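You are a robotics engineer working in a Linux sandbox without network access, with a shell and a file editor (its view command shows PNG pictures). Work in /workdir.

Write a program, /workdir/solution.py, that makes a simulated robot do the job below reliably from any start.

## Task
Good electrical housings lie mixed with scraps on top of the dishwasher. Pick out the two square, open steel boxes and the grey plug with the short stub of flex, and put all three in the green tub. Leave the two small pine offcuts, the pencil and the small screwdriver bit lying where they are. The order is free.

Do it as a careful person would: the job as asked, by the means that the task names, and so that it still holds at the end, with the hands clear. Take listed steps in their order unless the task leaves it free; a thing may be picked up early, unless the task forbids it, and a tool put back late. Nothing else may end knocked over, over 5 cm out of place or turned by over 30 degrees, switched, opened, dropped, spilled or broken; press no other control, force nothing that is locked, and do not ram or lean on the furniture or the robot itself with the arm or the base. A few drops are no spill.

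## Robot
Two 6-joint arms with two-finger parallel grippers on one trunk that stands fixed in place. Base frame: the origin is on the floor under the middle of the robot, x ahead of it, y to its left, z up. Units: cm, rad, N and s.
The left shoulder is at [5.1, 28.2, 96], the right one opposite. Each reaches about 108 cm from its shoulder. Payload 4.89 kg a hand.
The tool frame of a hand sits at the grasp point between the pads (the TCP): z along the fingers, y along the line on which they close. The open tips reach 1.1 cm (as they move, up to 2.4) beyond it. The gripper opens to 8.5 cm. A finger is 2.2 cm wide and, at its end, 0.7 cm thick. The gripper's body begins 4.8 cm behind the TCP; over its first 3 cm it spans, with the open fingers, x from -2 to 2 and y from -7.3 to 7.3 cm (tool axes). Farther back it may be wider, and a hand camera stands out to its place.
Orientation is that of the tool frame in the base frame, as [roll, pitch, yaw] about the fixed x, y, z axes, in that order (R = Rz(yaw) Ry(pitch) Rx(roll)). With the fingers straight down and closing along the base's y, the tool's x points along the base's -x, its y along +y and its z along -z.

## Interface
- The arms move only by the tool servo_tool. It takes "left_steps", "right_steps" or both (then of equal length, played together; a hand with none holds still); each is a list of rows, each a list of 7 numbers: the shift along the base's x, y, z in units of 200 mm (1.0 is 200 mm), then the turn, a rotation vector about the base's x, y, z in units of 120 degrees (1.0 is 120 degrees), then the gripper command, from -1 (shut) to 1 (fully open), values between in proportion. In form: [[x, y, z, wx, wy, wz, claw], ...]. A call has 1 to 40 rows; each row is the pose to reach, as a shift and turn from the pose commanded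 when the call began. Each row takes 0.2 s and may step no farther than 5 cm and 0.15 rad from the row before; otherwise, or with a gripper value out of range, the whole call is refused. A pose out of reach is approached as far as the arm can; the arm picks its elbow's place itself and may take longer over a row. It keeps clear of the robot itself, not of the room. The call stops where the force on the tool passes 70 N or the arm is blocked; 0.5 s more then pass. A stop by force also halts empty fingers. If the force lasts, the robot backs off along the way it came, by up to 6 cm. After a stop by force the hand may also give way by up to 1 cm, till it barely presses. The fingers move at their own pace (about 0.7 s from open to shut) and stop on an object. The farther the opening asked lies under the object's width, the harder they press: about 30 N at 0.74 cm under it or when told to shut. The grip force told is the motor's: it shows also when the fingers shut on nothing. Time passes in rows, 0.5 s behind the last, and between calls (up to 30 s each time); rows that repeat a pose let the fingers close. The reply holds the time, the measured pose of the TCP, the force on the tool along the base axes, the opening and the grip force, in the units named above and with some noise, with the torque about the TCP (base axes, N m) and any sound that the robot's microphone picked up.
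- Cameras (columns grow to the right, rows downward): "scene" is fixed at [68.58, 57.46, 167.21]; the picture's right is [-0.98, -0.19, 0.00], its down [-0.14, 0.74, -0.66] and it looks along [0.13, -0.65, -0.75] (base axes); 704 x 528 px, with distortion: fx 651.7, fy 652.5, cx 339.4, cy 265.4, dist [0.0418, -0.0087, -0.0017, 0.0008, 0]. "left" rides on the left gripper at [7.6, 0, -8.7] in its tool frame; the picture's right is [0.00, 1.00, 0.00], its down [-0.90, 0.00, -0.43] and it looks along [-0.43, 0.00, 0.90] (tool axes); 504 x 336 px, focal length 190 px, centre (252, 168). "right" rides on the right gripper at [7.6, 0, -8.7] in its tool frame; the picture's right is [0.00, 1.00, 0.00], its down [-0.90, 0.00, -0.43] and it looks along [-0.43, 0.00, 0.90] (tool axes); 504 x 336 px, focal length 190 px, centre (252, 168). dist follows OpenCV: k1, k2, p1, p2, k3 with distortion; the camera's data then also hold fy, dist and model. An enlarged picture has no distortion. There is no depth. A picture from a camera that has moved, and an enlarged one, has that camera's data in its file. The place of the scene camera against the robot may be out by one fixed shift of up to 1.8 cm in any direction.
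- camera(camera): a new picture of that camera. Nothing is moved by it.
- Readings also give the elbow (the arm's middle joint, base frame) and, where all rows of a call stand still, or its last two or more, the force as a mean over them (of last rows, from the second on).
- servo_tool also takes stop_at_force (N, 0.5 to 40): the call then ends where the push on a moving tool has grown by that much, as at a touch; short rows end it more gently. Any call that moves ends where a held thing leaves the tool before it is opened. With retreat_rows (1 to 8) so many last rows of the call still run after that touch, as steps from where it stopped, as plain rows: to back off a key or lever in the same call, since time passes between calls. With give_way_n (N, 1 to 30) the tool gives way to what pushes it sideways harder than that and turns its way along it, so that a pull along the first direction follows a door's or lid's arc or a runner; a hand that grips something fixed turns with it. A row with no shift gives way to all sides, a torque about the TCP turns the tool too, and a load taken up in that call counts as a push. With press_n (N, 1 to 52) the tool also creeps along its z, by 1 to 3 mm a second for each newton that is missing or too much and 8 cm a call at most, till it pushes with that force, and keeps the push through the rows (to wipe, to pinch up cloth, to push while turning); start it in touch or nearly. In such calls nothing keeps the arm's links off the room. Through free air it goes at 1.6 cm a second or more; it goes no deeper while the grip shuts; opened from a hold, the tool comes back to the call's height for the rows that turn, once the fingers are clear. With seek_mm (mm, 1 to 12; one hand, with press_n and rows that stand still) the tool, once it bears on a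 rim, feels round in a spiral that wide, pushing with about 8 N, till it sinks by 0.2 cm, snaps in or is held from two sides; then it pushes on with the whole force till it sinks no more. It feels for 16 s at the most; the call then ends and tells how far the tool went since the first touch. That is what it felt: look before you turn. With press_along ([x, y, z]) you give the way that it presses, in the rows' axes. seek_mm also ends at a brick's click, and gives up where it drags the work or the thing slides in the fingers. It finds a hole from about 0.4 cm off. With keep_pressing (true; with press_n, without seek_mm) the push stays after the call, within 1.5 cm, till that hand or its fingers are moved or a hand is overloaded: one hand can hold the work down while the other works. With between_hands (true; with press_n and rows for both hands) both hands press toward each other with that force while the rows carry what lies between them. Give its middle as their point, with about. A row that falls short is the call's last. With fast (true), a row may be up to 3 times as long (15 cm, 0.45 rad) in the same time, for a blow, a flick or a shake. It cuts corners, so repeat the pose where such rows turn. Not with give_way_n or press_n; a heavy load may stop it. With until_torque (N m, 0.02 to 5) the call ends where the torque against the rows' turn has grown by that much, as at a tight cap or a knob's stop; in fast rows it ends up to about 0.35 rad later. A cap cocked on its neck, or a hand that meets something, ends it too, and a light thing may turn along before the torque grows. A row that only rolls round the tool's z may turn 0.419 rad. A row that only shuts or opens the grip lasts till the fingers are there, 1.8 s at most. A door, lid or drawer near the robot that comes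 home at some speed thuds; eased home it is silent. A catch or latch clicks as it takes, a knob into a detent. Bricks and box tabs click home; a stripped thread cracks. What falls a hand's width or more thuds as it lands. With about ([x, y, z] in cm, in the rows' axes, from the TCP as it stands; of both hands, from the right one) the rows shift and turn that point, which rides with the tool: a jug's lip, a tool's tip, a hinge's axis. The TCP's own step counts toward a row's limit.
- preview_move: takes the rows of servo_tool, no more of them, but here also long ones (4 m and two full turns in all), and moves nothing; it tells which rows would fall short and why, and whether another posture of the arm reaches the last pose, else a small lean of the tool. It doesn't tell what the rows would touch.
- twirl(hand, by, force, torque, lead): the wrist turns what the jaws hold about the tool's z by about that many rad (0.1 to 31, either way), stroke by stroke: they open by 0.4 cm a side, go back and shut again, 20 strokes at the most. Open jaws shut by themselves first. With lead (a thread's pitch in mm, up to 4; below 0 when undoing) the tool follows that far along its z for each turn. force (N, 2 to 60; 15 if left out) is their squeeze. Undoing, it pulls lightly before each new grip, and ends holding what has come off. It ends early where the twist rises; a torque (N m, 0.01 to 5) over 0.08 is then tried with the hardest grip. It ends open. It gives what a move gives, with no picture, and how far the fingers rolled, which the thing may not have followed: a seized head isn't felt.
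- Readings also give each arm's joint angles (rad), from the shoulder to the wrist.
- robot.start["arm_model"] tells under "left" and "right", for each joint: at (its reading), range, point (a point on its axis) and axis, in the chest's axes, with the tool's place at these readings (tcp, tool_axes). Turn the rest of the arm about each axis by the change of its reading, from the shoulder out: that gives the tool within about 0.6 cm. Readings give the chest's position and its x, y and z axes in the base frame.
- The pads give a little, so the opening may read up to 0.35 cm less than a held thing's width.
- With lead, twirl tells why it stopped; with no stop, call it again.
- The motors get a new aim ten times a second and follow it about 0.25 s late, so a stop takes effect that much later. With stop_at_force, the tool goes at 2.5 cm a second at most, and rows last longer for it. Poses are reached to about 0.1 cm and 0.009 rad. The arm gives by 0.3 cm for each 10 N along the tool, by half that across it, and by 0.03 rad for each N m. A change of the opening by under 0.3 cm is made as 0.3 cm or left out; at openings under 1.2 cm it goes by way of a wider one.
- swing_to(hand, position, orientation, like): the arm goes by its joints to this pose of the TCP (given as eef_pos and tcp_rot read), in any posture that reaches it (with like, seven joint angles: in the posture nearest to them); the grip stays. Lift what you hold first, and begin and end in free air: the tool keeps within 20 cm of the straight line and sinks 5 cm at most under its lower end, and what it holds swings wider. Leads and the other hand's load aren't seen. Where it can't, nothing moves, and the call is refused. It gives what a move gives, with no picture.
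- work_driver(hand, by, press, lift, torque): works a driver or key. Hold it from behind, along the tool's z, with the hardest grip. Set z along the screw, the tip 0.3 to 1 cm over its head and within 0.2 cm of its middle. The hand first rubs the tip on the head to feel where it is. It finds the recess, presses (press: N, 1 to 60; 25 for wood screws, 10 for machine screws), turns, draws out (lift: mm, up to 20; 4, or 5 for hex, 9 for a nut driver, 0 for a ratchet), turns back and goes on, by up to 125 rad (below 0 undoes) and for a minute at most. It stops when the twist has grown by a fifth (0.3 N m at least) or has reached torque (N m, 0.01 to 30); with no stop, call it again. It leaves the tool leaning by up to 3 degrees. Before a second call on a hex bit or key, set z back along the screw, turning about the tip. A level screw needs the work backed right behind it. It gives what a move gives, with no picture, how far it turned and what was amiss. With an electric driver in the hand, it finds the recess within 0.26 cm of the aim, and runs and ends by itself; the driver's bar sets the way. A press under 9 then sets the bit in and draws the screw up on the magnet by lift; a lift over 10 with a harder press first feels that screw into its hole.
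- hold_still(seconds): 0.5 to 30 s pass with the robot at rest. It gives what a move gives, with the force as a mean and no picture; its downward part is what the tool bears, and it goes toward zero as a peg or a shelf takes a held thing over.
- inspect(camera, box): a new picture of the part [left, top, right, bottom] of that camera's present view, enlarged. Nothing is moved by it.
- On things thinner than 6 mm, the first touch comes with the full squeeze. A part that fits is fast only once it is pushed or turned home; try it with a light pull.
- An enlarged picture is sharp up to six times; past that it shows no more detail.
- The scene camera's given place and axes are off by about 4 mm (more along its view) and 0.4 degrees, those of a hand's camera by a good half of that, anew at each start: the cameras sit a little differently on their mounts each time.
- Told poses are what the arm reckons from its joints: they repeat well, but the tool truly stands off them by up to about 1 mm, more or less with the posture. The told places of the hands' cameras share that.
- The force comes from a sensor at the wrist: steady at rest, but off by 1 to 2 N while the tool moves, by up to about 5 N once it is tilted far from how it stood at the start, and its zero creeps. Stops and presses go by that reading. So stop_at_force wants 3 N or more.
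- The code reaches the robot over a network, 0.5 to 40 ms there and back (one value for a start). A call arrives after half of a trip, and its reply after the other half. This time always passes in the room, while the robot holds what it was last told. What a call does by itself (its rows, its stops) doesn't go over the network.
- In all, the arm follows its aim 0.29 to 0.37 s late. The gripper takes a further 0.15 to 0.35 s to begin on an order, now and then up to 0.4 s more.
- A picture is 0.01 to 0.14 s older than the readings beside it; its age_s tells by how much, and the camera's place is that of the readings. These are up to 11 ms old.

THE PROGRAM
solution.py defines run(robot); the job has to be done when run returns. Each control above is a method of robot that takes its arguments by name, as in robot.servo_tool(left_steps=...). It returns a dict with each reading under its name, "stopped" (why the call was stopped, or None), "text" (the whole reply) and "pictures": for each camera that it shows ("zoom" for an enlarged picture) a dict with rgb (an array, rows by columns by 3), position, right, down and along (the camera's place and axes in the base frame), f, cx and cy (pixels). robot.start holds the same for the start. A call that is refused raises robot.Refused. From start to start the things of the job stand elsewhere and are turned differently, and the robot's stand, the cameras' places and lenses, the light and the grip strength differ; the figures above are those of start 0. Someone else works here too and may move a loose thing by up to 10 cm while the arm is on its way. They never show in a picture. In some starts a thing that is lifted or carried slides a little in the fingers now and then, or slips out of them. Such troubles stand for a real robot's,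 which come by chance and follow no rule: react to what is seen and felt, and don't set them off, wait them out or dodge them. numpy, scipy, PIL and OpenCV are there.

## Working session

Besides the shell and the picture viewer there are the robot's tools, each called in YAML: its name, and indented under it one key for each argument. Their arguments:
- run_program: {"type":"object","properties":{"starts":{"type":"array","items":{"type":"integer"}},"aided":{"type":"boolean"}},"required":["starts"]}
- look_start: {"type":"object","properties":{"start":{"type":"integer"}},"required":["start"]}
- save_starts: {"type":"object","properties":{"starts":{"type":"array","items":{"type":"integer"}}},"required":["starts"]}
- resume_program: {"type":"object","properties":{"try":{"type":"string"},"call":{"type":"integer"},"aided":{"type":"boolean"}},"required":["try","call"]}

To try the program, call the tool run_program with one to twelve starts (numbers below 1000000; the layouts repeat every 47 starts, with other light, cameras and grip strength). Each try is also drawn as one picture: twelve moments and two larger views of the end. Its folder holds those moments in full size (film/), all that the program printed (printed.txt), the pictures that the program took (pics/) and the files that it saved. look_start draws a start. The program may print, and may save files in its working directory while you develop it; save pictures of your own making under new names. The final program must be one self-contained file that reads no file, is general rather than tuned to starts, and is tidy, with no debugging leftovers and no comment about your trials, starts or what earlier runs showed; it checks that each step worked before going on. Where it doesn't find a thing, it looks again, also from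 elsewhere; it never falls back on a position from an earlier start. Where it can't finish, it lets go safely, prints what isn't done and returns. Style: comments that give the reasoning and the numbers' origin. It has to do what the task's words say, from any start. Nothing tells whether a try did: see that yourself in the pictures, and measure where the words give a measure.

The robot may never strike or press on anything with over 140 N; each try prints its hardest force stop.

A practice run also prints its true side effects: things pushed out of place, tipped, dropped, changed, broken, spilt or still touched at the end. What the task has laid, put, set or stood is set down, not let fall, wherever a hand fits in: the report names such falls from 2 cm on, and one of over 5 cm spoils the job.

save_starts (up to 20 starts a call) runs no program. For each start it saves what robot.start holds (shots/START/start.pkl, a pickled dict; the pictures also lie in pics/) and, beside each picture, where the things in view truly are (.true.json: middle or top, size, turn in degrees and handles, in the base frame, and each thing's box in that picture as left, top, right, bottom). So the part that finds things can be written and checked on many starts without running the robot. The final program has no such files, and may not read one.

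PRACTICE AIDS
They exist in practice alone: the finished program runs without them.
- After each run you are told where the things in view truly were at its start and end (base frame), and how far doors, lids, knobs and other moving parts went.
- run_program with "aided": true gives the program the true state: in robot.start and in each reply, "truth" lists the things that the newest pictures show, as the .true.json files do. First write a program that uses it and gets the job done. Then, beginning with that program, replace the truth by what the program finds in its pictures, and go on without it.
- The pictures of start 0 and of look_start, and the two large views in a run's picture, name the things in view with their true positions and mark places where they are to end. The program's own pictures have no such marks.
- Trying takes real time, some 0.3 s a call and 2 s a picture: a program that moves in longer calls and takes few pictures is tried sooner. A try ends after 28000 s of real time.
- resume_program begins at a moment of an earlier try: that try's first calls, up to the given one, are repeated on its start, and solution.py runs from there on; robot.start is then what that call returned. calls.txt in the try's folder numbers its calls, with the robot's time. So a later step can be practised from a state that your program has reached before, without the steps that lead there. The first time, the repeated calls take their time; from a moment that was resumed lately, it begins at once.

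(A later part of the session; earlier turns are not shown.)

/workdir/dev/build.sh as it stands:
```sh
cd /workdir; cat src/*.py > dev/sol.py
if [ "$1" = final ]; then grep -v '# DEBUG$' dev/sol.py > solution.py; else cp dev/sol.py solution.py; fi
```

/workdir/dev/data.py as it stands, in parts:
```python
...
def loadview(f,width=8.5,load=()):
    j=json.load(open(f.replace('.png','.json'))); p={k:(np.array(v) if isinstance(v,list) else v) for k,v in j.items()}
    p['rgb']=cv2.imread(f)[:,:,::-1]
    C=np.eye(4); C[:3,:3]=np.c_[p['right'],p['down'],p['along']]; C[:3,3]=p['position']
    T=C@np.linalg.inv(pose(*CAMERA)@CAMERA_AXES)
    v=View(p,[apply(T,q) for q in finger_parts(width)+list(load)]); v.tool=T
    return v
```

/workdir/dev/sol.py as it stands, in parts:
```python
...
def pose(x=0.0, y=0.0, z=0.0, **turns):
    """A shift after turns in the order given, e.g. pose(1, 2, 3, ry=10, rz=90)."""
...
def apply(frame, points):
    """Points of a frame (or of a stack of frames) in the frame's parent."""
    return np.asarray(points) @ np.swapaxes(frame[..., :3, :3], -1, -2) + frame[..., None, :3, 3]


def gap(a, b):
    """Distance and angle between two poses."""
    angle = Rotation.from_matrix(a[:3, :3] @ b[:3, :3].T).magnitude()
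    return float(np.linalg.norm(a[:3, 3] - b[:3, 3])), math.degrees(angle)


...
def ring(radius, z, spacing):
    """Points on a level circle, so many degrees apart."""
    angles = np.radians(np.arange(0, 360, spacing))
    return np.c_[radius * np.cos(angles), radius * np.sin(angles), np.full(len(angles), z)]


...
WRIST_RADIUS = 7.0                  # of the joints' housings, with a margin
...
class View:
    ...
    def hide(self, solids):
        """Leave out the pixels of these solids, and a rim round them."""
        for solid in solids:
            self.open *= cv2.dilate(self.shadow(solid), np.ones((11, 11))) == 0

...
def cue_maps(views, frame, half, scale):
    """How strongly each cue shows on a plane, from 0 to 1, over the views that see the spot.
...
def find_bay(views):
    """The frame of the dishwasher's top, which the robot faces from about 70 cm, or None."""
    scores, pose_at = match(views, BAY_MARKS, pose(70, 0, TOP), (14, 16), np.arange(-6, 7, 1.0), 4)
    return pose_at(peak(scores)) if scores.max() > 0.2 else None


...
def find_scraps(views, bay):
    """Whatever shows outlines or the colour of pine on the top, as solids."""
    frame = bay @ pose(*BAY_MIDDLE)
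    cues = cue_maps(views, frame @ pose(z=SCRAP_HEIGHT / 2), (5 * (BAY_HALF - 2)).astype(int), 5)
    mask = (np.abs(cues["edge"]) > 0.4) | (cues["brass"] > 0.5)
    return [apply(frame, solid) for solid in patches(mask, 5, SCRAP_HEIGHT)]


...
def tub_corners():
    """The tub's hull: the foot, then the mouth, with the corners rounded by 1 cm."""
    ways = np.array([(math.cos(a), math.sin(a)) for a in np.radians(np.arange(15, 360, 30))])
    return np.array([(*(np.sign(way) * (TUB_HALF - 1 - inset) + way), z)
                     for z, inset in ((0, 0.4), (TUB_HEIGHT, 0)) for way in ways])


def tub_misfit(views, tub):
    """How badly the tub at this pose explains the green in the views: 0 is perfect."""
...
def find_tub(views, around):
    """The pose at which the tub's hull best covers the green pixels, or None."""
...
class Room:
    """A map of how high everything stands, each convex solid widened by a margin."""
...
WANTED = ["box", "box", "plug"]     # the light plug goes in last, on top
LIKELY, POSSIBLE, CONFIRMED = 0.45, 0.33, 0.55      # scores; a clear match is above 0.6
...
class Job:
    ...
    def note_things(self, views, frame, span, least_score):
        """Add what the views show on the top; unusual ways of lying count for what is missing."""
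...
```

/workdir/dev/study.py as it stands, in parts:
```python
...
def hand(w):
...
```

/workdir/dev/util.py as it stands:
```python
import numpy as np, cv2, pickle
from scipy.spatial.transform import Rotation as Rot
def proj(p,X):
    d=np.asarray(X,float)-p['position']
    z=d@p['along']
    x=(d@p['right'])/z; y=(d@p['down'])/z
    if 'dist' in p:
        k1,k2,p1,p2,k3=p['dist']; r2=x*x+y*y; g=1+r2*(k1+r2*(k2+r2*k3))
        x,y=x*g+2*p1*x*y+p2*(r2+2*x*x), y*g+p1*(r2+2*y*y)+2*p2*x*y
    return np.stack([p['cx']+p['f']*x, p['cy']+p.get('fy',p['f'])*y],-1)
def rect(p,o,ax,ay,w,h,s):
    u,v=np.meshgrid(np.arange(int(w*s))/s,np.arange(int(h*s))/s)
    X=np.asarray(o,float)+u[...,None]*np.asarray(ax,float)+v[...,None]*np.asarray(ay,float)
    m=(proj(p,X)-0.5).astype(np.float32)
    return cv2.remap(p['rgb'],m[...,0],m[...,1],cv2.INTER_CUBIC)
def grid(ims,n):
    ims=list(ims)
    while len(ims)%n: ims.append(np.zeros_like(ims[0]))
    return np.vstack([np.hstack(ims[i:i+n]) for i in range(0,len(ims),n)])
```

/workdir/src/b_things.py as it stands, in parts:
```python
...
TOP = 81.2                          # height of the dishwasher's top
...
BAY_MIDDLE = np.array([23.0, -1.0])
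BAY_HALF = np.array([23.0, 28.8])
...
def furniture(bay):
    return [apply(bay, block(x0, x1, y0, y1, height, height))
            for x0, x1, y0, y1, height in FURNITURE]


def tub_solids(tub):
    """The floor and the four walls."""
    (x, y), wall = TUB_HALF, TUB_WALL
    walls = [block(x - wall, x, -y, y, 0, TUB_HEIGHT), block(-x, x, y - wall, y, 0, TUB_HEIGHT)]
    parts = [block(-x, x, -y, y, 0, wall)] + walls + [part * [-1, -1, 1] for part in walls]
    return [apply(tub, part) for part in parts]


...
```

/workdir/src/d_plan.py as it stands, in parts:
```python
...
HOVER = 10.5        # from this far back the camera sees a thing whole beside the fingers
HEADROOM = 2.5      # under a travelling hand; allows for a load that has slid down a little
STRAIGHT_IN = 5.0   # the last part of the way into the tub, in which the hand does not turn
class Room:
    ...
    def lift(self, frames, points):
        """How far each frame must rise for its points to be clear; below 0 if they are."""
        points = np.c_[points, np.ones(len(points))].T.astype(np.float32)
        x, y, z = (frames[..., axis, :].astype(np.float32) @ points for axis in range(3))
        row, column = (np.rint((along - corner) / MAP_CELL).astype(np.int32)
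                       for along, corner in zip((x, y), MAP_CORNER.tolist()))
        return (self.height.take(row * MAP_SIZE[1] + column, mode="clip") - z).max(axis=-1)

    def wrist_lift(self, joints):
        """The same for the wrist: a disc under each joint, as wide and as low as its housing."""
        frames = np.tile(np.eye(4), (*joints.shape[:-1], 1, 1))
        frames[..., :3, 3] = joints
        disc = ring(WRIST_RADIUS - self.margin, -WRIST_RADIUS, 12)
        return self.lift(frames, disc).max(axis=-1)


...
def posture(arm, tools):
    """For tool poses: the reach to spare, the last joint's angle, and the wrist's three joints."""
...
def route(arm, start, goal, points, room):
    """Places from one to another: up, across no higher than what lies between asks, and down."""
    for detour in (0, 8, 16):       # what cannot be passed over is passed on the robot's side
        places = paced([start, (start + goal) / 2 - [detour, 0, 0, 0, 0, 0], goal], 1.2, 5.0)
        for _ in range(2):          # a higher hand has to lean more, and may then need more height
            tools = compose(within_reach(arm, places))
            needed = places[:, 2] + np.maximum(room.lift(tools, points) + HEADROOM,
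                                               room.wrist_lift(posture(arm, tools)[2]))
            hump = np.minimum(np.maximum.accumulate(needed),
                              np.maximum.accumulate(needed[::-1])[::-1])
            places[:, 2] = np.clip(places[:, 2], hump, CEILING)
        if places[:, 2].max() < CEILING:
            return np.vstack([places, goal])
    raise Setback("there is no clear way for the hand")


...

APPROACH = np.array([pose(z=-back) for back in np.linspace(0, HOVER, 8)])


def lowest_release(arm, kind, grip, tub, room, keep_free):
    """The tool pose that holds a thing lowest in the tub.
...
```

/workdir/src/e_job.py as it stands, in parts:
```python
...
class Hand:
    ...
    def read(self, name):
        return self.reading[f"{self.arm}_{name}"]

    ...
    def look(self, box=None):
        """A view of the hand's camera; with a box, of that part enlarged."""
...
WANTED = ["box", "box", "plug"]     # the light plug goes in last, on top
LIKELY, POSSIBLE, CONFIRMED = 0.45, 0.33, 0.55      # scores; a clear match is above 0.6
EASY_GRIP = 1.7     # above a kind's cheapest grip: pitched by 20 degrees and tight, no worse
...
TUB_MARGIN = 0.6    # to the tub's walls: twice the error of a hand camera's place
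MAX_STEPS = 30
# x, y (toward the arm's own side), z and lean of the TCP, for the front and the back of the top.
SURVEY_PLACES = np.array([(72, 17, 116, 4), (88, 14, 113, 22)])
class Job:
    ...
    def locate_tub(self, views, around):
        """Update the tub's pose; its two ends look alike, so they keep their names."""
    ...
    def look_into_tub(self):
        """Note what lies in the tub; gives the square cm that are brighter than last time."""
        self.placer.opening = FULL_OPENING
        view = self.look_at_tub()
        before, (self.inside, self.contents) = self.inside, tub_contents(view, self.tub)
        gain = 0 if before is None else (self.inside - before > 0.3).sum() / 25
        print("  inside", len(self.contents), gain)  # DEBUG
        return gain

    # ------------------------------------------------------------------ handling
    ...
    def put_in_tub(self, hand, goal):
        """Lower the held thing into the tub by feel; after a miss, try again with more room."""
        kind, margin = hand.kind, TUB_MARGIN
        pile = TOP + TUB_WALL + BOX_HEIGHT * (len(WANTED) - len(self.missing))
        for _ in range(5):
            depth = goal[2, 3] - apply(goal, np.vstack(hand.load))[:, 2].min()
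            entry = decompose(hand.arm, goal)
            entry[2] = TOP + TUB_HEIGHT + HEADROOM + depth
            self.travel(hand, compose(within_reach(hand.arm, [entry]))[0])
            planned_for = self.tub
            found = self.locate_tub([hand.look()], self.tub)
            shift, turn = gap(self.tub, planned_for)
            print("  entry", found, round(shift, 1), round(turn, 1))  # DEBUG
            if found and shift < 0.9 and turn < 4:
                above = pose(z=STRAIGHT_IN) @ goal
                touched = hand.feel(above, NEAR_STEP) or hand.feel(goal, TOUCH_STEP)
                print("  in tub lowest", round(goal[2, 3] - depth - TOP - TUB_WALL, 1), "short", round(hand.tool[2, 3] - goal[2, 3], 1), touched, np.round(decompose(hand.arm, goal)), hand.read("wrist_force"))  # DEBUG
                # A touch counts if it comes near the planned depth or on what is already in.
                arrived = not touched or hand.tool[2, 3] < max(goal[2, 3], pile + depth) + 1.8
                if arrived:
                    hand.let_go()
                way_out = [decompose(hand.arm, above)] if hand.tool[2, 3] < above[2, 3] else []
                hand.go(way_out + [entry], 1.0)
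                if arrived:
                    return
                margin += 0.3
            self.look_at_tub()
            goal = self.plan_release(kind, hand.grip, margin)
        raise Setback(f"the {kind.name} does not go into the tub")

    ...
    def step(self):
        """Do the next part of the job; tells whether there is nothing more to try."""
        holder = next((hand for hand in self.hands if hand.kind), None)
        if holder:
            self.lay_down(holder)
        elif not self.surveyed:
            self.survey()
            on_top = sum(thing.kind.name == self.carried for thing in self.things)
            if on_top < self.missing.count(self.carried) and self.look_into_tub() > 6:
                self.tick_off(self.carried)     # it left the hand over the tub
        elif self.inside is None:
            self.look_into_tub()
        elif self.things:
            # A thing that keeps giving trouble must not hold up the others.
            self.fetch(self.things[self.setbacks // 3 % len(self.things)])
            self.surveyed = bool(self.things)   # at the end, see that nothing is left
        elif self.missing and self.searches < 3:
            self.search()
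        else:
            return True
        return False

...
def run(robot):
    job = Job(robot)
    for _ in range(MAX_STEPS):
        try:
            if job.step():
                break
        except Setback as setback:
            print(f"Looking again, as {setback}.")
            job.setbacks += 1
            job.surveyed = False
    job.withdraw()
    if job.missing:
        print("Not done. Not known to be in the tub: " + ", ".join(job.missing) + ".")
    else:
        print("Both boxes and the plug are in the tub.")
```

View /workdir/dev/v.png

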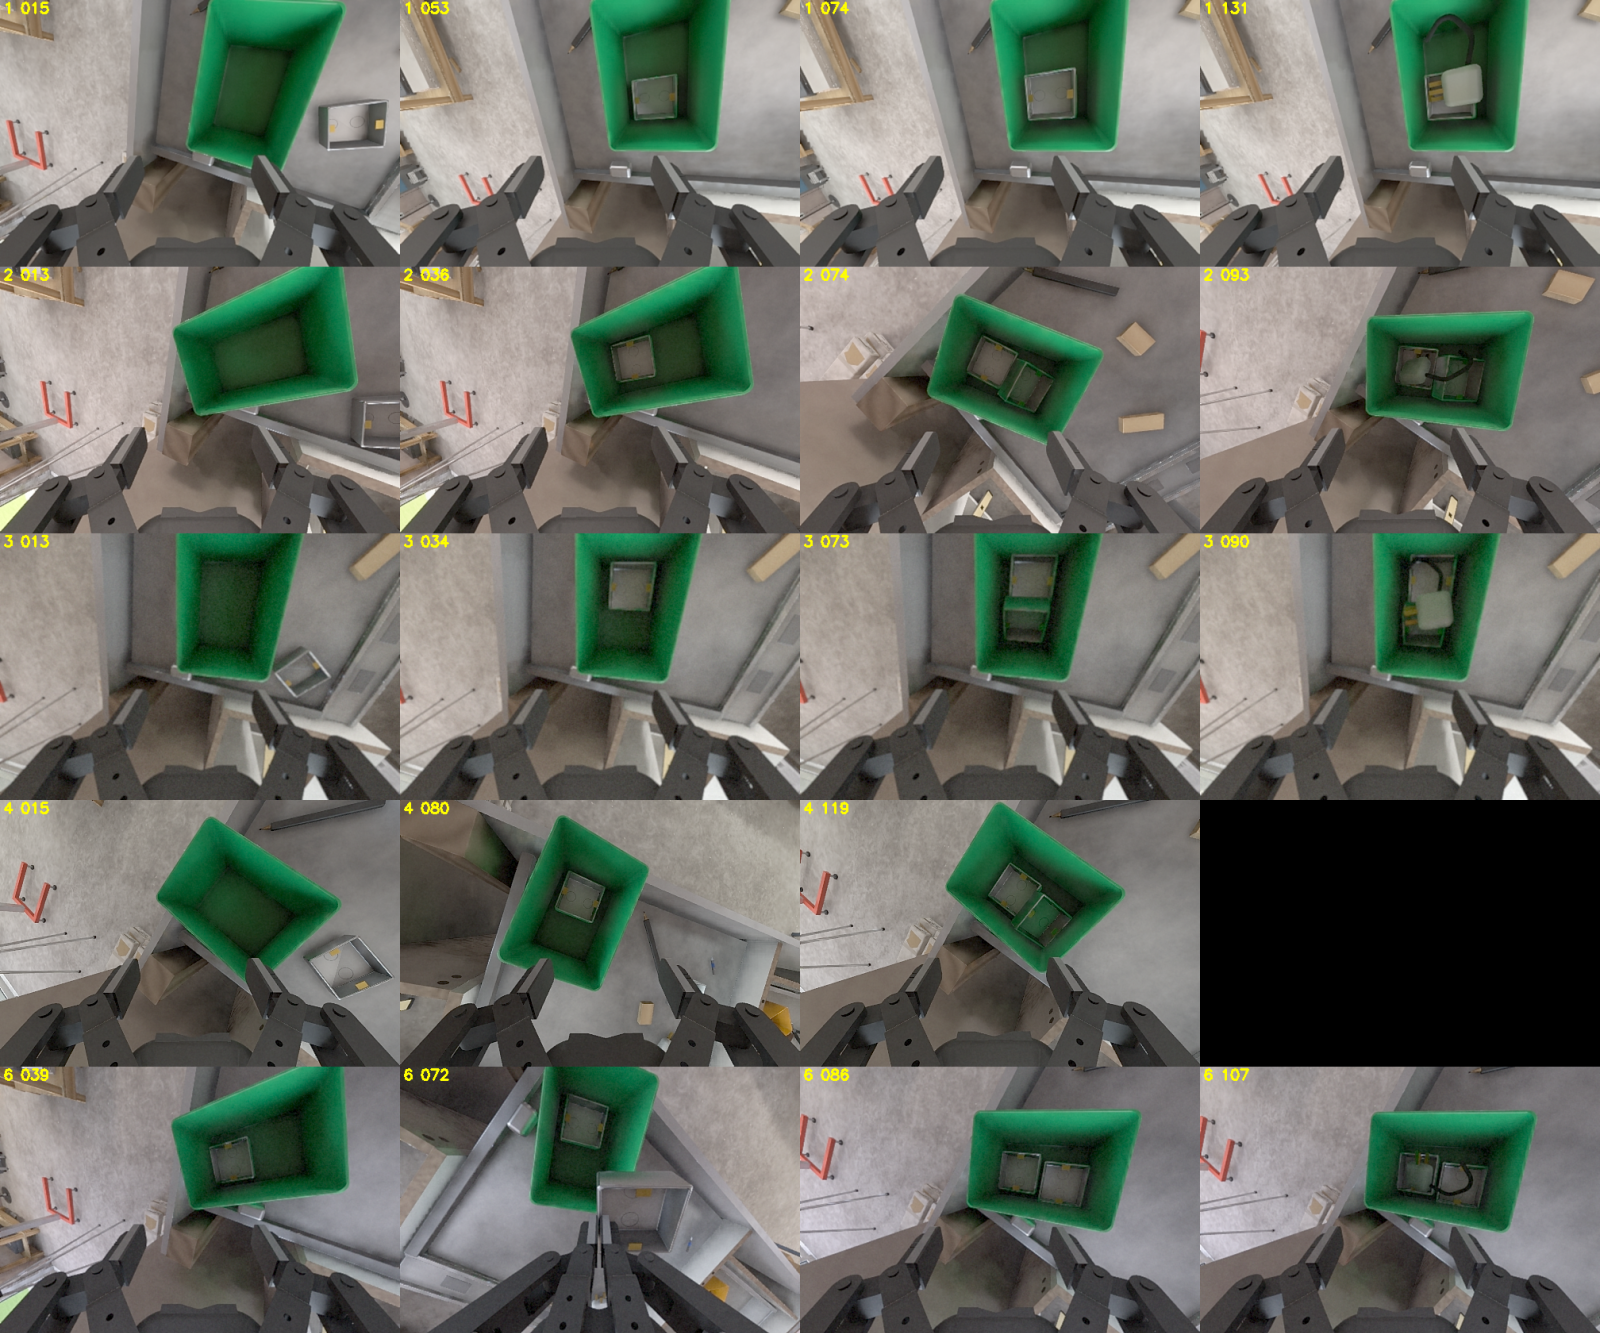

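```bash
cd /workdir; python - <<'E'
p='src/d_plan.py'; s=open(p).read()
s=s.replace('''    def wrist_lift(self, joints):''','''    def wrist_lift(self, joints, radius=WRIST_RADIUS):''')
s=s.replace("disc = ring(WRIST_RADIUS - self.margin, -WRIST_RADIUS, 12)","disc = ring(radius - self.margin, -radius, 12)")
s=s.replace('''            needed = places[:, 2] + np.maximum(room.lift(tools, points) + HEADROOM,
                                               room.wrist_lift(posture(arm, tools)[2]))
''','''            # The ends were chosen with the wrist's full margin; on the way it may use some.
            needed = places[:, 2] + np.maximum(
                room.lift(tools, points) + HEADROOM,
                room.wrist_lift(posture(arm, tools)[2], WRIST_RADIUS - 1))
''')
s=s.replace('''APPROACH = np.array([pose(z=-back) for back in np.linspace(0, HOVER, 8)])


''','')
s=s.replace('''HEADROOM = 2.5 ''','''APPROACH = np.array([pose(z=-back) for back in np.linspace(0, HOVER, 8)])
HEADROOM = 2.5 ''')
open(p,'w').write(s)
p='src/e_job.py'; s=open(p).read()
s=s.replace('''            planned_for = self.tub
            found = self.locate_tub([hand.look()], self.tub)
            shift, turn = gap(self.tub, planned_for)
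            print("  entry", found, round(shift, 1), round(turn, 1))  # DEBUG
            if found and shift < 0.9 and turn < 4:
''','''            view = hand.look()
            print("  entry", [round(float(tub_misfit([view], pose(x, y) @ self.tub)), 2) for x, y in ((0, 0), (2, 0), (-2, 0), (0, 2), (0, -2), (4, 0), (-4, 0))])  # DEBUG
            if tub_misfit([view], self.tub) < 0.25:
''')
s=s.replace('''gives the square cm that are brighter than last time."""''','''gives the square cm that have changed since last time."""''')
s=s.replace('''        gain = 0 if before is None else (self.inside - before > 0.3).sum() / 25
        print("  inside", len(self.contents), gain)  # DEBUG
        return gain
''','''        change = 0 if before is None else (np.abs(self.inside - before) > 0.3).sum() / 25
        print("  inside", len(self.contents), change)  # DEBUG
        return change
''')
s=s.replace("self.look_into_tub() > 6:","self.look_into_tub() > 12:")
s=s.replace("0.45, 0.33, 0.55 ","0.45, 0.33, 0.5  ")
s=s.replace("MAX_STEPS = 30\n","MAX_STEPS, MAX_SETBACKS = 60, 10    # in all, and in a row\n")
s=s.replace('''            if job.step():
''','''            if job.setbacks >= MAX_SETBACKS or job.step():
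''')
open(p,'w').write(s)
E
bash dev/build.sh; cd dev; OMP_NUM_THREADS=1 python dry.py 13:113 4
```

```text
ok   13:113 tub 100,10  l0.0 [b -0.0] l1.5 [b 3.5] l0.5 [p 1.5]  7s
ok   4 tub 104,17  l0.0 [b 0.0] r0.5 l0.0 [b 3.5] l0.5 [p 4.7]  6s
```

run_program:
  starts: [5,16,4,19,12,11]

```text
start 5: the program ran to its end; ended at 259 s after 104 calls; force stops 0; side effects: none; picture: runs/016_start5/film.png
truly, at the start (base frame, cm): single steel back box middle [72.4, 16.2, 82.9], turned -9.0 degrees; green tub middle [88.6, 13.3, 88.4], turned 146.0 degrees; single steel back box middle [92.1, -23.5, 82.9], turned -75.0 degrees; plug with a flex stub middle [72.8, -24.5, 82.4], turned 85.0 degrees
truly, at the end (base frame, cm): single steel back box middle [92.3, 10.8, 83.3], turned 56.0 degrees; green tub middle [88.8, 13.2, 88.4], turned 146.0 degrees; single steel back box middle [85.7, 15.7, 83.3], turned 52.0 degrees; plug with a flex stub middle [89.4, 13.9, 88.0], turned -140.0 degrees
truly, parts that move: built-in dishwasher program dial turns from 0 (shut) to 240 (open) degrees: 0 at the start, 0 to 0 on the way, 0 at the end; built-in dishwasher door turns from 0 (shut) to 88 (open) degrees: -0 at the start, -0 to -0 on the way, -0 at the end
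  tub [88.6 13.3] 0.03
  found box [(0.91, 73.0, 16.0), (0.82, 92.0, -24.0)]
  found plug [(0.86, 70.0, -25.0)]
  tub [89.1 13.3] 0.03
  inside 0 0
fetch box left True 0.0
  close box 0.89 [72.2 16.3] [0.4 0. ] tub 0.02
  shut 0.29 30.2 [0.3, -0.1, 0.6]
  entry [0.03, 0.28, 0.32, 0.29, 0.32, 0.49, 0.65]
  in tub lowest -0.0 short -0.0 False [89. 13. 86.  1. -1. 56.] [-0.1, 0.3, -0.7]
  tub [89.1 13.3] 0.07
  inside 1 64.36
The box is in the tub.
fetch box right False 0.04
  close box 0.88 [ 92.1 -23. ] [0.5 0. ] tub 0.0
  shut 0.29 30.2 [0.6, -0.3, 1.0]
  laid [ 74.8 -13.2] -0.01 [0.2, 0.5, 0.5]
fetch box left True 0.02
  close box 0.87 [ 74.5 -13.6] [0.4 1. ] tub 0.0
  shut 0.29 30.4 [0.2, -0.1, 0.7]
  entry [0.11, 0.45, 0.44, 0.37, 0.46, 0.7, 1.02]
  in tub lowest 2.4 short 0.7 True [89. 13. 89. -4. -8. 54.] [-0.2, 0.7, 1.0]
  tub [89.3 13.2] 0.12
  inside 3 47.08
The box is in the tub.
fetch plug left False 5.63
  close plug 0.78 [ 69.1 -25.3] [0.4 2. ] tub 0.0
  shut 0.59 34.2 [0.2, 0.4, 0.7]
  slip [ 69. -21.  87.] [ 75. -11.  91.] 0.0 stopped in row 9 (left hand): the held thing left the tool; the commanded pose is now the measured one None
Looking again, as the plug slipped from the left hand.
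  tub [88.8 13.2] 0.09
  found box [(0.21, 70.0, -0.0), (0.15, 72.0, -14.0)]
  found plug [(0.86, 71.0, -16.0)]
fetch plug left True 1.64
  close plug 0.89 [ 71.  -15.9] [0.1 0. ] tub 0.0
  shut 4.99 34.6 [0.5, 0.9, 0.2]
  entry [0.21, 0.88, 0.57, 0.79, 0.64, 1.51, 0.89]
  in tub lowest 3.4 short 2.4 True [  90.   12.   89.    3.  -11. -136.] [-0.7, 0.3, 1.5]
  tub [89.3 13.1] 0.16
  inside 1 70.92
The plug is in the tub.
  tub [88.8 13.2] 0.11
  found box [(0.2, 70.0, -0.0), (0.14, 101.0, 27.0)]
  found plug [(0.37, 99.0, 26.0)]
Both boxes and the plug are in the tub.

start 16: the program ran to its end; ended at 257 s after 98 calls; force stops 0; side effects: none; picture: runs/016_start16/film.png
truly, at the start (base frame, cm): single steel back box middle [74.5, 21.2, 82.9], turned 53.0 degrees; green tub middle [100.0, 17.0, 88.4], turned 0.0 degrees; single steel back box middle [106.5, -8.3, 82.9], turned -74.0 degrees; plug with a flex stub middle [73.1, -20.5, 82.4], turned 92.0 degrees
truly, at the end (base frame, cm): single steel back box middle [103.5, 16.9, 83.3], turned -91.0 degrees; green tub middle [100.0, 17.0, 88.4], turned 0.0 degrees; single steel back box middle [96.0, 17.6, 84.9], turned 89.0 degrees; plug with a flex stub middle [100.0, 18.7, 85.8], turned -120.0 degrees
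truly, parts that move: built-in dishwasher program dial turns from 0 (shut) to 240 (open) degrees: 0 at the start, 0 to 0 on the way, 0 at the end; built-in dishwasher door turns from 0 (shut) to 88 (open) degrees: -0 at the start, -0 to -0 on the way, -0 at the end
  tub [100.3  17. ] 0.07
  found box [(0.89, 74.0, 21.0), (0.81, 106.0, -9.0)]
  found plug [(0.81, 70.0, -22.0)]
  tub [100.1  16.9] 0.02
  inside 0 0
fetch box left True 0.03
  close box 0.89 [74.5 21. ] [0.1 1. ] tub 0.13
  shut 0.27 36.2 [0.2, -0.3, -0.3]
  entry [0.1, 0.24, 0.13, 0.2, 0.3, 0.46, 0.17]
  in tub lowest -0.0 short 0.0 False [105.  17.  89.  -1. -31. -90.] [-2.3, -0.7, 1.0]
  tub [100.2  16.9] 0.06
  inside 1 61.28
The box is in the tub.
fetch box right False 3.0
  close box 0.91 [106.3  -8.3] [0.3 1. ] tub 0.16
  shut 0.27 35.8 [-1.0, 3.4, 1.3]
  laid [74.5 -6.2] 0.04 [-0.8, 2.5, 1.2]
fetch box left True 0.03
  close box 0.93 [74.5 -5.9] [0.3 1. ] tub 0.0
  shut 0.27 35.8 [-0.4, -0.4, 0.7]
  entry [0.12, 0.67, 0.68, 0.44, 0.62, 0.87, 1.13]
  in tub lowest 1.8 short 0.3 True [101.  17.  90.  -2. -22.  91.] [-0.9, -0.5, 1.3]
  tub [100.1  16.9] 0.09
  inside 2 22.84
The box is in the tub.
fetch plug left False 8.03
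  close plug 0.74 [ 69.7 -21.2] [0.4 3. ] tub 0.0
  shut 0.59 39.3 [-0.1, -1.0, 0.5]
  laid [ 72.5 -10.2] -0.01 [0.2, -1.1, 0.4]
fetch plug left True 0.01
  close plug 0.9 [ 72.  -10.4] [0.5 2. ] tub 0.0
  shut 5.0 40.5 [-0.1, -0.4, 3.1]
  entry [0.22, 0.62, 0.31, 0.34, 0.47, 0.68, 0.48]
  in tub lowest 1.6 short 3.6 True [102.  18.  90.  -0. -26. -90.] [-1.1, -0.6, 1.2]
  tub [100.1  16.9] 0.1
  inside 2 25.08
The plug is in the tub.
  tub [100.2  17. ] 0.11
  found box [(0.16, 77.0, 7.0), (0.16, 74.0, 8.0)]
  found plug [(0.35, 99.0, 31.0)]
Both boxes and the plug are in the tub.

start 4: the program ran to its end; ended at 229 s after 85 calls; force stops 0; side effects: none; picture: runs/016_start4/film.png
truly, at the start (base frame, cm): single steel back box middle [85.9, 15.6, 82.9], turned 160.0 degrees; green tub middle [104.1, 16.8, 88.4], turned 174.0 degrees; single steel back box middle [94.2, -13.3, 82.9], turned -177.0 degrees; plug with a flex stub middle [79.1, -17.1, 82.4], turned -21.0 degrees
truly, at the end (base frame, cm): single steel back box middle [108.2, 15.9, 83.3], turned -95.0 degrees; green tub middle [104.2, 16.8, 88.4], turned 174.0 degrees; single steel back box middle [100.0, 17.0, 83.3], turned 85.0 degrees; plug with a flex stub middle [104.5, 14.9, 85.5], turned -82.0 degrees
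truly, parts that move: built-in dishwasher program dial turns from 0 (shut) to 240 (open) degrees: 0 at the start, 0 to 0 on the way, 0 at the end; built-in dishwasher door turns from 0 (shut) to 88 (open) degrees: -0 at the start, -0 to -0 on the way, -0 at the end
  tub [104.5  16.9] 0.06
  found box [(0.86, 94.0, -13.0), (0.84, 86.0, 16.0)]
  found plug [(0.82, 80.0, -13.0)]
  tub [104.6  16.9] 0.04
  inside 0 0
fetch box left True 0.0
  close box 0.9 [85.5 15.7] [0.5 1. ] tub 0.15
  shut 0.29 35.9 [-0.9, 0.2, 0.4]
  entry [0.02, 0.11, 0.04, 0.15, 0.23, 0.33, 0.06]
  in tub lowest 0.0 short 0.5 True [108.  16.  89.  -4. -42.  84.] [0.2, -0.2, 1.0]
  tub [104.6  16.9] 0.08
  inside 1 63.12
The box is in the tub.
fetch box right False 0.5
  close box 0.88 [ 94.5 -13.1] [0.1 0. ] tub 0.25
  shut 0.29 36.0 [-0.8, 0.1, 0.6]
  laid [75.  12.8] -0.02 [-0.4, 0.3, -0.1]
fetch box left True 0.01
  close box 0.92 [74.5 13. ] [0.5 0. ] tub 0.19
  shut 0.29 35.9 [0.0, -0.3, -0.3]
  entry [0.11, 0.33, 0.18, 0.23, 0.23, 0.62, 0.25]
  in tub lowest 0.6 short 1.7 True [107.  18.  90. -15. -35. -91.] [-1.9, 0.2, -0.8]
  tub [104.6  16.9] 0.13
  inside 1 42.68
The box is in the tub.
fetch plug left True 1.1
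  close plug 0.91 [ 79.3 -13.2] [0.3 2. ] tub 0.0
  shut 4.99 40.8 [-0.2, 0.3, -0.6]
  entry [0.15, 0.28, 0.18, 0.32, 0.3, 0.5, 0.28]
  in tub lowest 4.9 short 1.1 True [108.  17.  94. -16. -40. -91.] [-1.3, -0.2, -0.3]
  tub [104.6  16.9] 0.18
  inside 2 80.76
The plug is in the tub.
  tub [104.4  16.8] 0.08
  found box [(0.19, 72.0, 3.0), (0.12, 100.0, -30.0)]
  found plug [(0.23, 98.0, 27.0)]
Both boxes and the plug are in the tub.

start 19: the program ran to its end; ended at 227 s after 82 calls; force stops 0; side effects: none; picture: runs/016_start19/film.png
truly, at the start (base frame, cm): single steel back box middle [81.8, 20.1, 82.9], turned 107.0 degrees; green tub middle [102.1, 14.7, 88.4], turned -90.0 degrees; single steel back box middle [91.0, -13.1, 82.9], turned -160.0 degrees; plug with a flex stub middle [80.0, -24.0, 82.4], turned -169.0 degrees
truly, at the end (base frame, cm): single steel back box middle [93.4, 7.3, 83.3], turned 0.0 degrees; green tub middle [93.2, 10.9, 88.4], turned -90.0 degrees; single steel back box middle [93.8, 7.7, 86.8], turned 178.0 degrees; plug with a flex stub middle [80.2, -24.0, 82.4], turned -170.0 degrees
truly, parts that move: built-in dishwasher program dial turns from 0 (shut) to 240 (open) degrees: 0 at the start, 0 to 0 on the way, 0 at the end; top peninsula drawer slides from 0 (shut) to 400 (open) mm: 0 at the start, 0 to 0 on the way, 0 at the end
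  tub [102.2  14.9] 0.03
  found box [(0.93, 82.0, 20.0), (0.88, 91.0, -13.0)]
  found plug [(0.79, 82.0, -27.0)]
  tub [102.1  14.9] 0.03
  inside 0 0
fetch box left True 0.03
  close box 0.82 [81.5 20.5] [0.4 0. ] tub 0.58
Looking again, as the tub is not where it stood.
  tub [93.2 11. ] 0.04
  found box [(0.93, 82.0, 20.0), (0.85, 91.0, -13.0)]
  found plug [(0.78, 82.0, -27.0)]
fetch box left True 0.06
  close box 0.88 [81.6 20.3] [0.2 0. ] tub 0.05
  shut 0.29 15.6 [0.5, -0.4, 0.7]
  entry [0.04, 0.26, 0.28, 0.26, 0.25, 0.43, 0.66]
  in tub lowest 0.0 short 1.6 True [93. 11. 86. -1. -6.  0.] [0.9, -0.5, 0.4]
  tub [93.2 10.9] 0.08
  inside 1 67.52
The box is in the tub.
fetch box right False 0.5
  close box 0.9 [ 90.8 -13.2] [0.3 0. ] tub 0.17
  shut 0.29 15.6 [0.1, -0.3, 0.4]
  slip [ 89. -10.  87.] [ 89. -10.  96.] 0.0 stopped in row 5 (right hand): the held thing left the tool; the commanded pose is now the measured one None
Looking again, as the box slipped from the right hand.
  tub [93.3 11. ] 0.04
  found box [(0.87, 89.0, -11.0), (0.26, 75.0, -26.0)]
  found plug [(0.78, 81.0, -27.0)]
fetch box left True 1.02
  close box 0.92 [ 89.1 -11.1] [0.3 0. ] tub 0.06
  shut 0.29 15.9 [0.5, -0.7, -0.1]
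  entry [0.05, 0.28, 0.31, 0.27, 0.27, 0.47, 0.5]
  in tub lowest 3.5 short 0.4 True [ 93.  11.  89.  -0. -20.  -1.] [0.7, -0.6, 0.0]
  tub [93.1 10.9] 0.11
  inside 1 22.44
The box is in the tub.
fetch plug right False 2.64
  close plug 0.93 [ 81.7 -27.2] [0.2 0. ] tub 0.0
  shut 6.97 19.7 [0.4, -0.4, 2.6]
Looking again, as there is no free spot for the plug.
Looking again, as there is no free spot for the plug.
Looking again, as there is no free spot for the plug.
Looking again, as there is no free spot for the plug.
Looking again, as there is no free spot for the plug.
Looking again, as there is no free spot for the plug.
Looking again, as there is no free spot for the plug.
Looking again, as there is no free spot for the plug.
Looking again, as there is no free spot for the plug.
Looking again, as there is no free spot for the plug.
Not done. Not known to be in the tub: plug.

start 12: the program ran to its end; ended at 270 s after 98 calls; force stops 0; side effects: none; picture: runs/016_start12/film.png
truly, at the start (base frame, cm): single steel back box middle [83.9, 12.7, 82.9], turned 83.0 degrees; green tub middle [105.6, 17.1, 88.4], turned 15.0 degrees; single steel back box middle [97.0, -17.9, 82.9], turned -22.0 degrees; plug with a flex stub middle [80.7, -17.4, 82.4], turned 69.0 degrees
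truly, at the end (base frame, cm): single steel back box middle [104.1, 14.1, 83.3], turned -74.0 degrees; green tub middle [100.2, 12.7, 88.4], turned 16.0 degrees; single steel back box middle [96.6, 11.8, 83.3], turned -79.0 degrees; plug with a flex stub middle [100.0, 11.2, 86.4], turned -64.0 degrees
truly, parts that move: built-in dishwasher program dial turns from 0 (shut) to 240 (open) degrees: 0 at the start, 0 to 0 on the way, 0 at the end; built-in dishwasher door turns from 0 (shut) to 88 (open) degrees: -0 at the start, -0 to -0 on the way, -0 at the end; top peninsula drawer slides from 0 (shut) to 400 (open) mm: 0 at the start, 0 to 0 on the way, 0 at the end
  tub [105.8  17.2] 0.06
  found box [(0.74, 84.0, 13.0), (0.48, 97.0, -18.0)]
  found plug [(0.64, 77.0, -17.0)]
  tub [105.7  17.2] 0.03
  inside 0 0
fetch box left True 0.04
  close box 0.88 [83.9 12.8] [0.1 1. ] tub 0.81
Looking again, as the tub is not where it stood.
  tub [100.5  12.7] 0.07
  found box [(0.75, 84.0, 13.0), (0.48, 97.0, -18.0)]
  found plug [(0.63, 77.0, -17.0)]
fetch box left True 0.05
  close box 0.86 [84.1 12.7] [0.1 1. ] tub 0.08
  shut 0.28 34.6 [-0.4, -0.1, 0.5]
  entry [0.04, 0.14, 0.11, 0.26, 0.2, 0.3, 0.19]
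  in tub lowest -0.0 short 0.6 True [105.  14.  89.   9. -39. -75.] [0.6, 0.6, -0.2]
  tub [100.4  12.7] 0.07
  inside 1 57.04
The box is in the tub.
fetch box right False 0.51
  close box 0.88 [ 96.9 -17.9] [0.1 0. ] tub 0.0
  shut 0.28 34.8 [1.0, -0.3, -0.5]
  laid [83.   9.8] 0.01 [0.9, 0.5, -0.3]
fetch box left True 0.01
  close box 0.86 [83.1  9.6] [0.1 1. ] tub 0.06
  shut 0.28 34.7 [0.4, 0.3, 0.6]
  entry [0.14, 0.5, 0.39, 0.46, 0.3, 0.71, 0.58]
  in tub lowest 1.0 short 1.2 True [101.  14.  90.   1. -26. -72.] [-0.6, 0.5, -0.7]
  tub [100.4  12.7] 0.13
  inside 1 63.0
The box is in the tub.
fetch plug left True 1.64
  close plug 0.79 [ 77.  -17.4] [0.2 5. ] tub 0.0
  shut 5.08 39.7 [-0.8, -0.7, 0.9]
  entry [0.12, 0.57, 0.67, 0.8, 0.77, 0.89, 1.32]
  in tub lowest 3.5 short -0.1 False [102.  14.  91. -13. -23. 112.] [-0.8, 0.0, -1.2]
  tub [100.4  12.7] 0.14
  inside 1 37.72
The plug is in the tub.
  tub [100.4  12.7] 0.09
  found box [(0.2, 74.0, 3.0), (0.12, 102.0, 31.0)]
  found plug [(0.32, 105.0, 32.0)]
Both boxes and the plug are in the tub.

start 11: the program ran to its end; ended at 218 s after 82 calls; force stops 0; side effects: none; picture: runs/016_start11/film.png
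truly, at the start (base frame, cm): single steel back box middle [94.2, 14.5, 82.9], turned 108.0 degrees; green tub middle [92.9, -0.5, 88.4], turned -3.0 degrees; single steel back box middle [94.5, -26.7, 82.9], turned 104.0 degrees; plug with a flex stub middle [76.2, -25.2, 82.4], turned -14.0 degrees
truly, at the end (base frame, cm): single steel back box middle [88.7, -1.4, 85.1], turned 87.0 degrees; green tub middle [92.8, -0.5, 88.4], turned -3.0 degrees; single steel back box middle [95.6, -0.8, 83.3], turned -93.0 degrees; plug with a flex stub middle [92.2, 0.3, 85.6], turned -116.0 degrees
truly, parts that move: built-in dishwasher program dial turns from 0 (shut) to 240 (open) degrees: 0 at the start, 0 to 0 on the way, 0 at the end; top peninsula drawer slides from 0 (shut) to 400 (open) mm: 0 at the start, 0 to 0 on the way, 0 at the end; built-in dishwasher door turns from 0 (shut) to 88 (open) degrees: -0 at the start, -0 to -0 on the way, -0 at the end
  tub [93.2 -0.9] 0.06
  found box [(0.81, 94.0, 14.0), (0.8, 95.0, -27.0)]
  found plug [(0.79, 76.0, -22.0)]
  tub [92.5 -0.4] 0.07
  inside 0 0
fetch box right True 0.04
  close box 0.92 [ 94.  -26.5] [0.8 0. ] tub 0.0
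  shut 0.27 31.2 [-0.1, -0.4, 0.7]
  entry [0.11, 0.13, 0.2, 0.34, 0.25, 0.43, 0.24]
  in tub lowest 0.0 short 0.0 False [ 97.  -1.  89.   1. -27.  87.] [0.3, 0.5, -1.9]
  tub [92.4 -0.4] 0.14
  inside 1 59.6
The box is in the tub.
fetch box left False 0.53
  close box 0.91 [94.1 14.5] [0.4 2. ] tub 0.17
  shut 0.27 31.3 [0.6, 1.0, 0.5]
  laid [77.3  3.1] 0.01 [0.4, 0.6, 0.4]
fetch box right True 0.01
  close box 0.88 [77.2  2.7] [0.4 1. ] tub 0.19
  shut 0.27 31.0 [0.4, 0.7, 0.3]
  entry [0.25, 0.51, 0.96, 0.81, 0.54, 0.78, 1.63]
  in tub lowest 1.6 short 0.6 True [ 93.  -1.  89.   4. -17. -93.] [-0.1, 0.3, 0.4]
  tub [92.8 -0.6] 0.16
  inside 2 34.08
The box is in the tub.
fetch plug right True 0.01
  close plug 0.91 [ 75.9 -21.7] [0.4 0. ] tub 0.07
  shut 4.99 35.6 [0.6, 0.5, 0.1]
  entry [0.2, 0.7, 0.74, 0.63, 0.41, 0.75, 1.0]
  in tub lowest 1.7 short 3.6 True [ 95.  -1.  89.   2. -21. -87.] [-0.8, 1.0, -0.5]
  tub [92.3 -0.5] 0.2
  inside 3 53.8
The plug is in the tub.
  tub [93.1 -0.9] 0.11
  found box [(0.2, 75.0, -8.0), (0.14, 75.0, 21.0)]
  found plug [(0.32, 104.0, 21.0)]
Both boxes and the plug are in the tub.
```

```bash
cd /workdir/dev; cat > q8.py <<'E'
from p1 import *
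from util import grid
ims=[]
for run,which in (('016_start19',-1),('016_start12',0)):
    V=[v for v in (loadview(f) for f in sorted(glob.glob(f'../runs/{run}/pics/*_zoom.png'))) if abs(v.picture['f']-285)<.01]
    V=V[-4:] if which else V[:4]
    ims+=[v.picture['rgb'][:,:,::-1].copy() for v in V]
    bay=find_bay(V); tub=find_tub(V,bay@pose(*BAY_MIDDLE))
    J=Job.__new__(Job); J.bay,J.tub,J.things,J.missing=bay,tub,[],list(WANTED); J.hands=[type('H',(),{'arm':'left'})]
    J.note_things(V,bay@pose(*BAY_MIDDLE),BAY_HALF,LIKELY)
    for v in V: v.hide([apply(tub,tub_corners())]+[s for t in J.things for s in t.solids])
    sc=find_scraps(V,bay); print(len(sc))
    R=Room(sc+furniture(bay)+tub_solids(tub),.2); h=R.height[280:620,310:690]
    ims.append(cv2.resize(cv2.applyColorMap(np.clip((h-TOP)*40,0,255).astype(np.uint8),cv2.COLORMAP_JET),(504,336)))
    cu=cue_maps(V,bay@pose(*BAY_MIDDLE,.75),(5*(BAY_HALF-2)).astype(int),5)
    ims.append(cv2.resize((np.dstack([np.abs(cu['edge']),np.abs(cu['edge']),np.maximum(cu['brass'],np.abs(cu['edge']))])*255).astype(np.uint8),(504,336)))
cv2.imwrite('v.png',grid(ims,3))
E
OMP_NUM_THREADS=1 python q8.py
```

```text
Traceback (most recent call last):
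  File "/workdir/dev/q8.py", line 8, in <module>
    bay=find_bay(V); tub=find_tub(V,bay@pose(*BAY_MIDDLE))
  File "/workdir/dev/sol.py", line 411, in find_bay
    scores, pose_at = match(views, BAY_MARKS, pose(70, 0, TOP), (14, 16), np.arange(-6, 7, 1.0), 4)
                      ~~~~~^^^^^^^^^^^^^^^^^^^^^^^^^^^^^^^^^^^^^^^^^^^^^^^^^^^^^^^^^^^^^^^^^^^^^^^^
  File "/workdir/dev/sol.py", line 378, in match
    cue = maps[mark.height][mark.cue]
          ~~~~~~~~~~~~~~~~~^^^^^^^^^^
KeyError: 'edge'
```

View /workdir/dev/v.png

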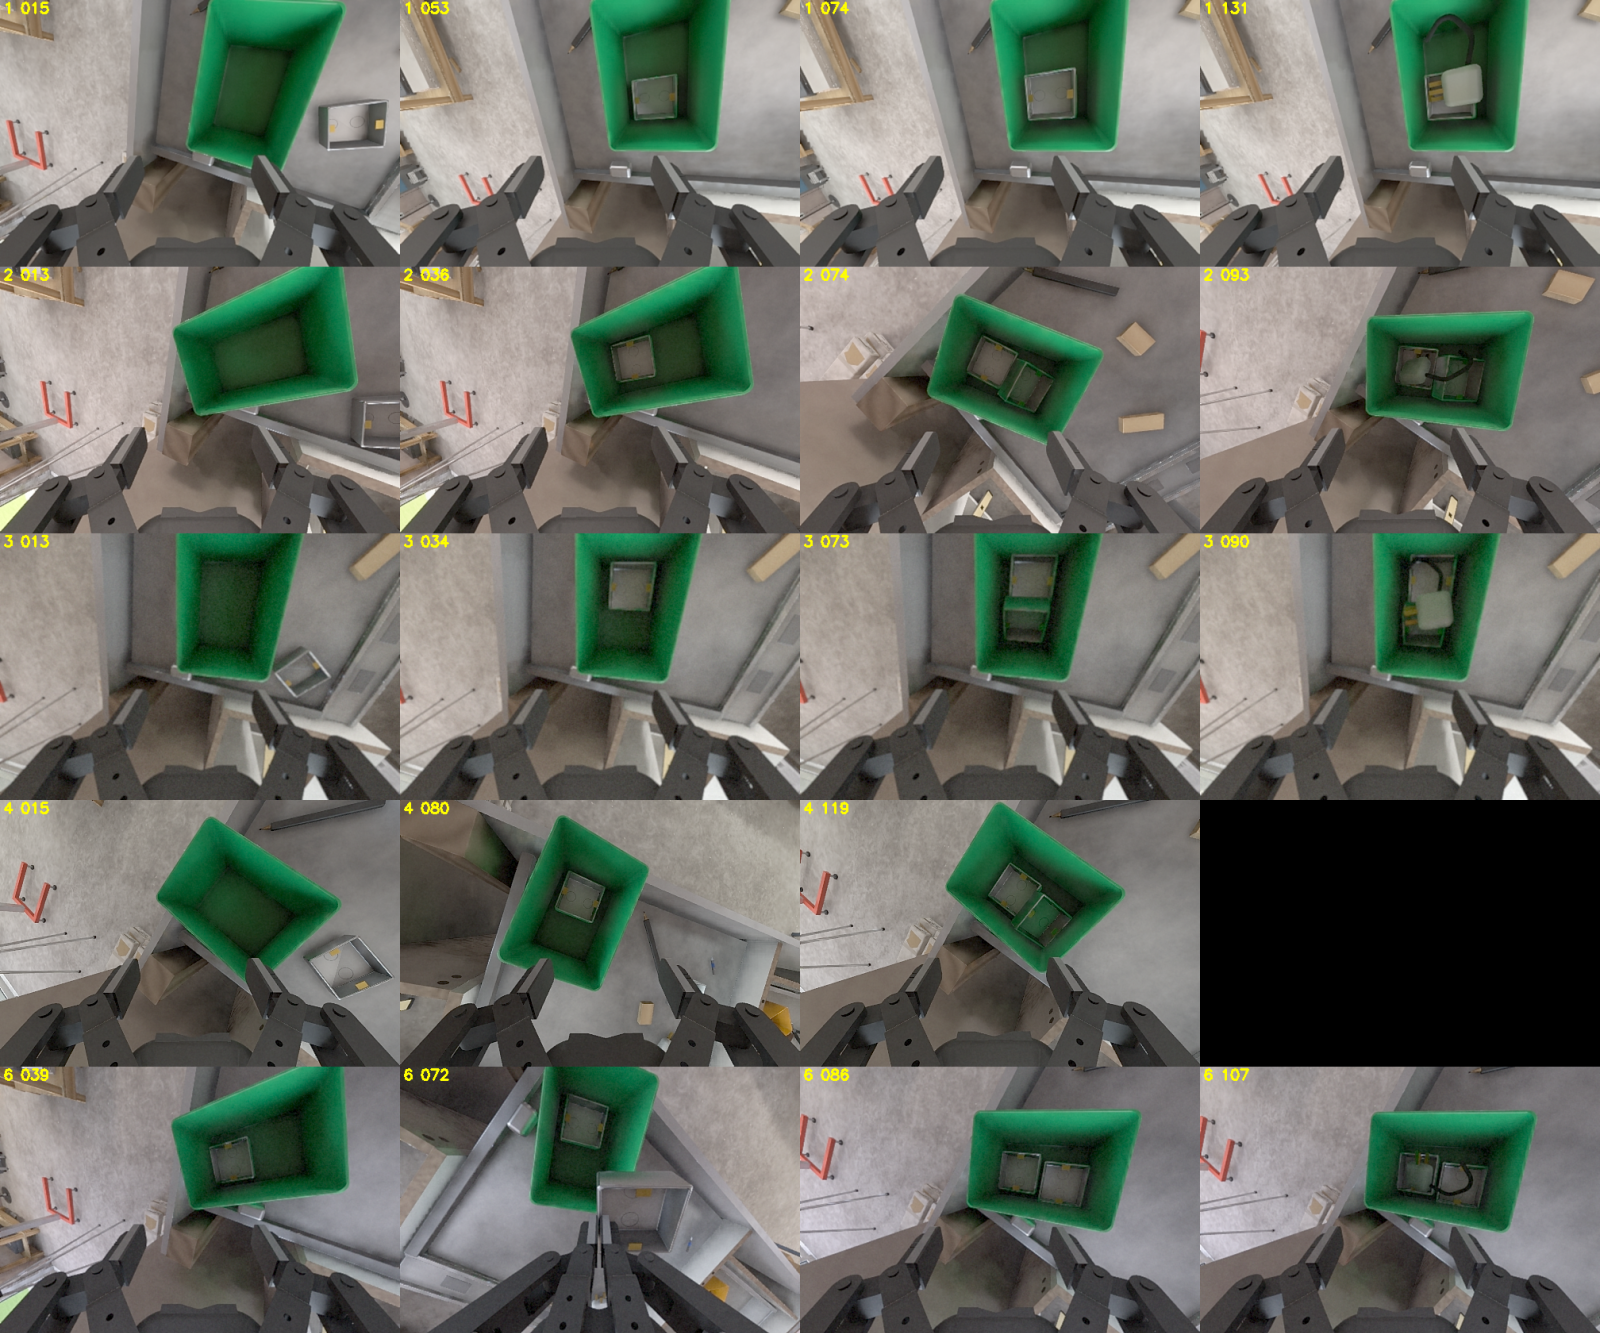

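```bash
cd /workdir/dev; sed -i 's/-285)<.01/-285)<.5/' q8.py; OMP_NUM_THREADS=1 python q8.py
```

```text
  found box [(0.87, 89.0, -11.0), (0.26, 75.0, -26.0)]
  found box [(0.82, 89.0, -11.0), (0.31, 75.0, -26.0), (0.33, 79.0, -27.0), (0.32, 74.0, 26.0)]
  found plug [(0.78, 82.0, -27.0)]
7
  found box [(0.74, 84.0, 13.0), (0.48, 97.0, -18.0)]
  found plug [(0.64, 77.0, -17.0)]
13
```

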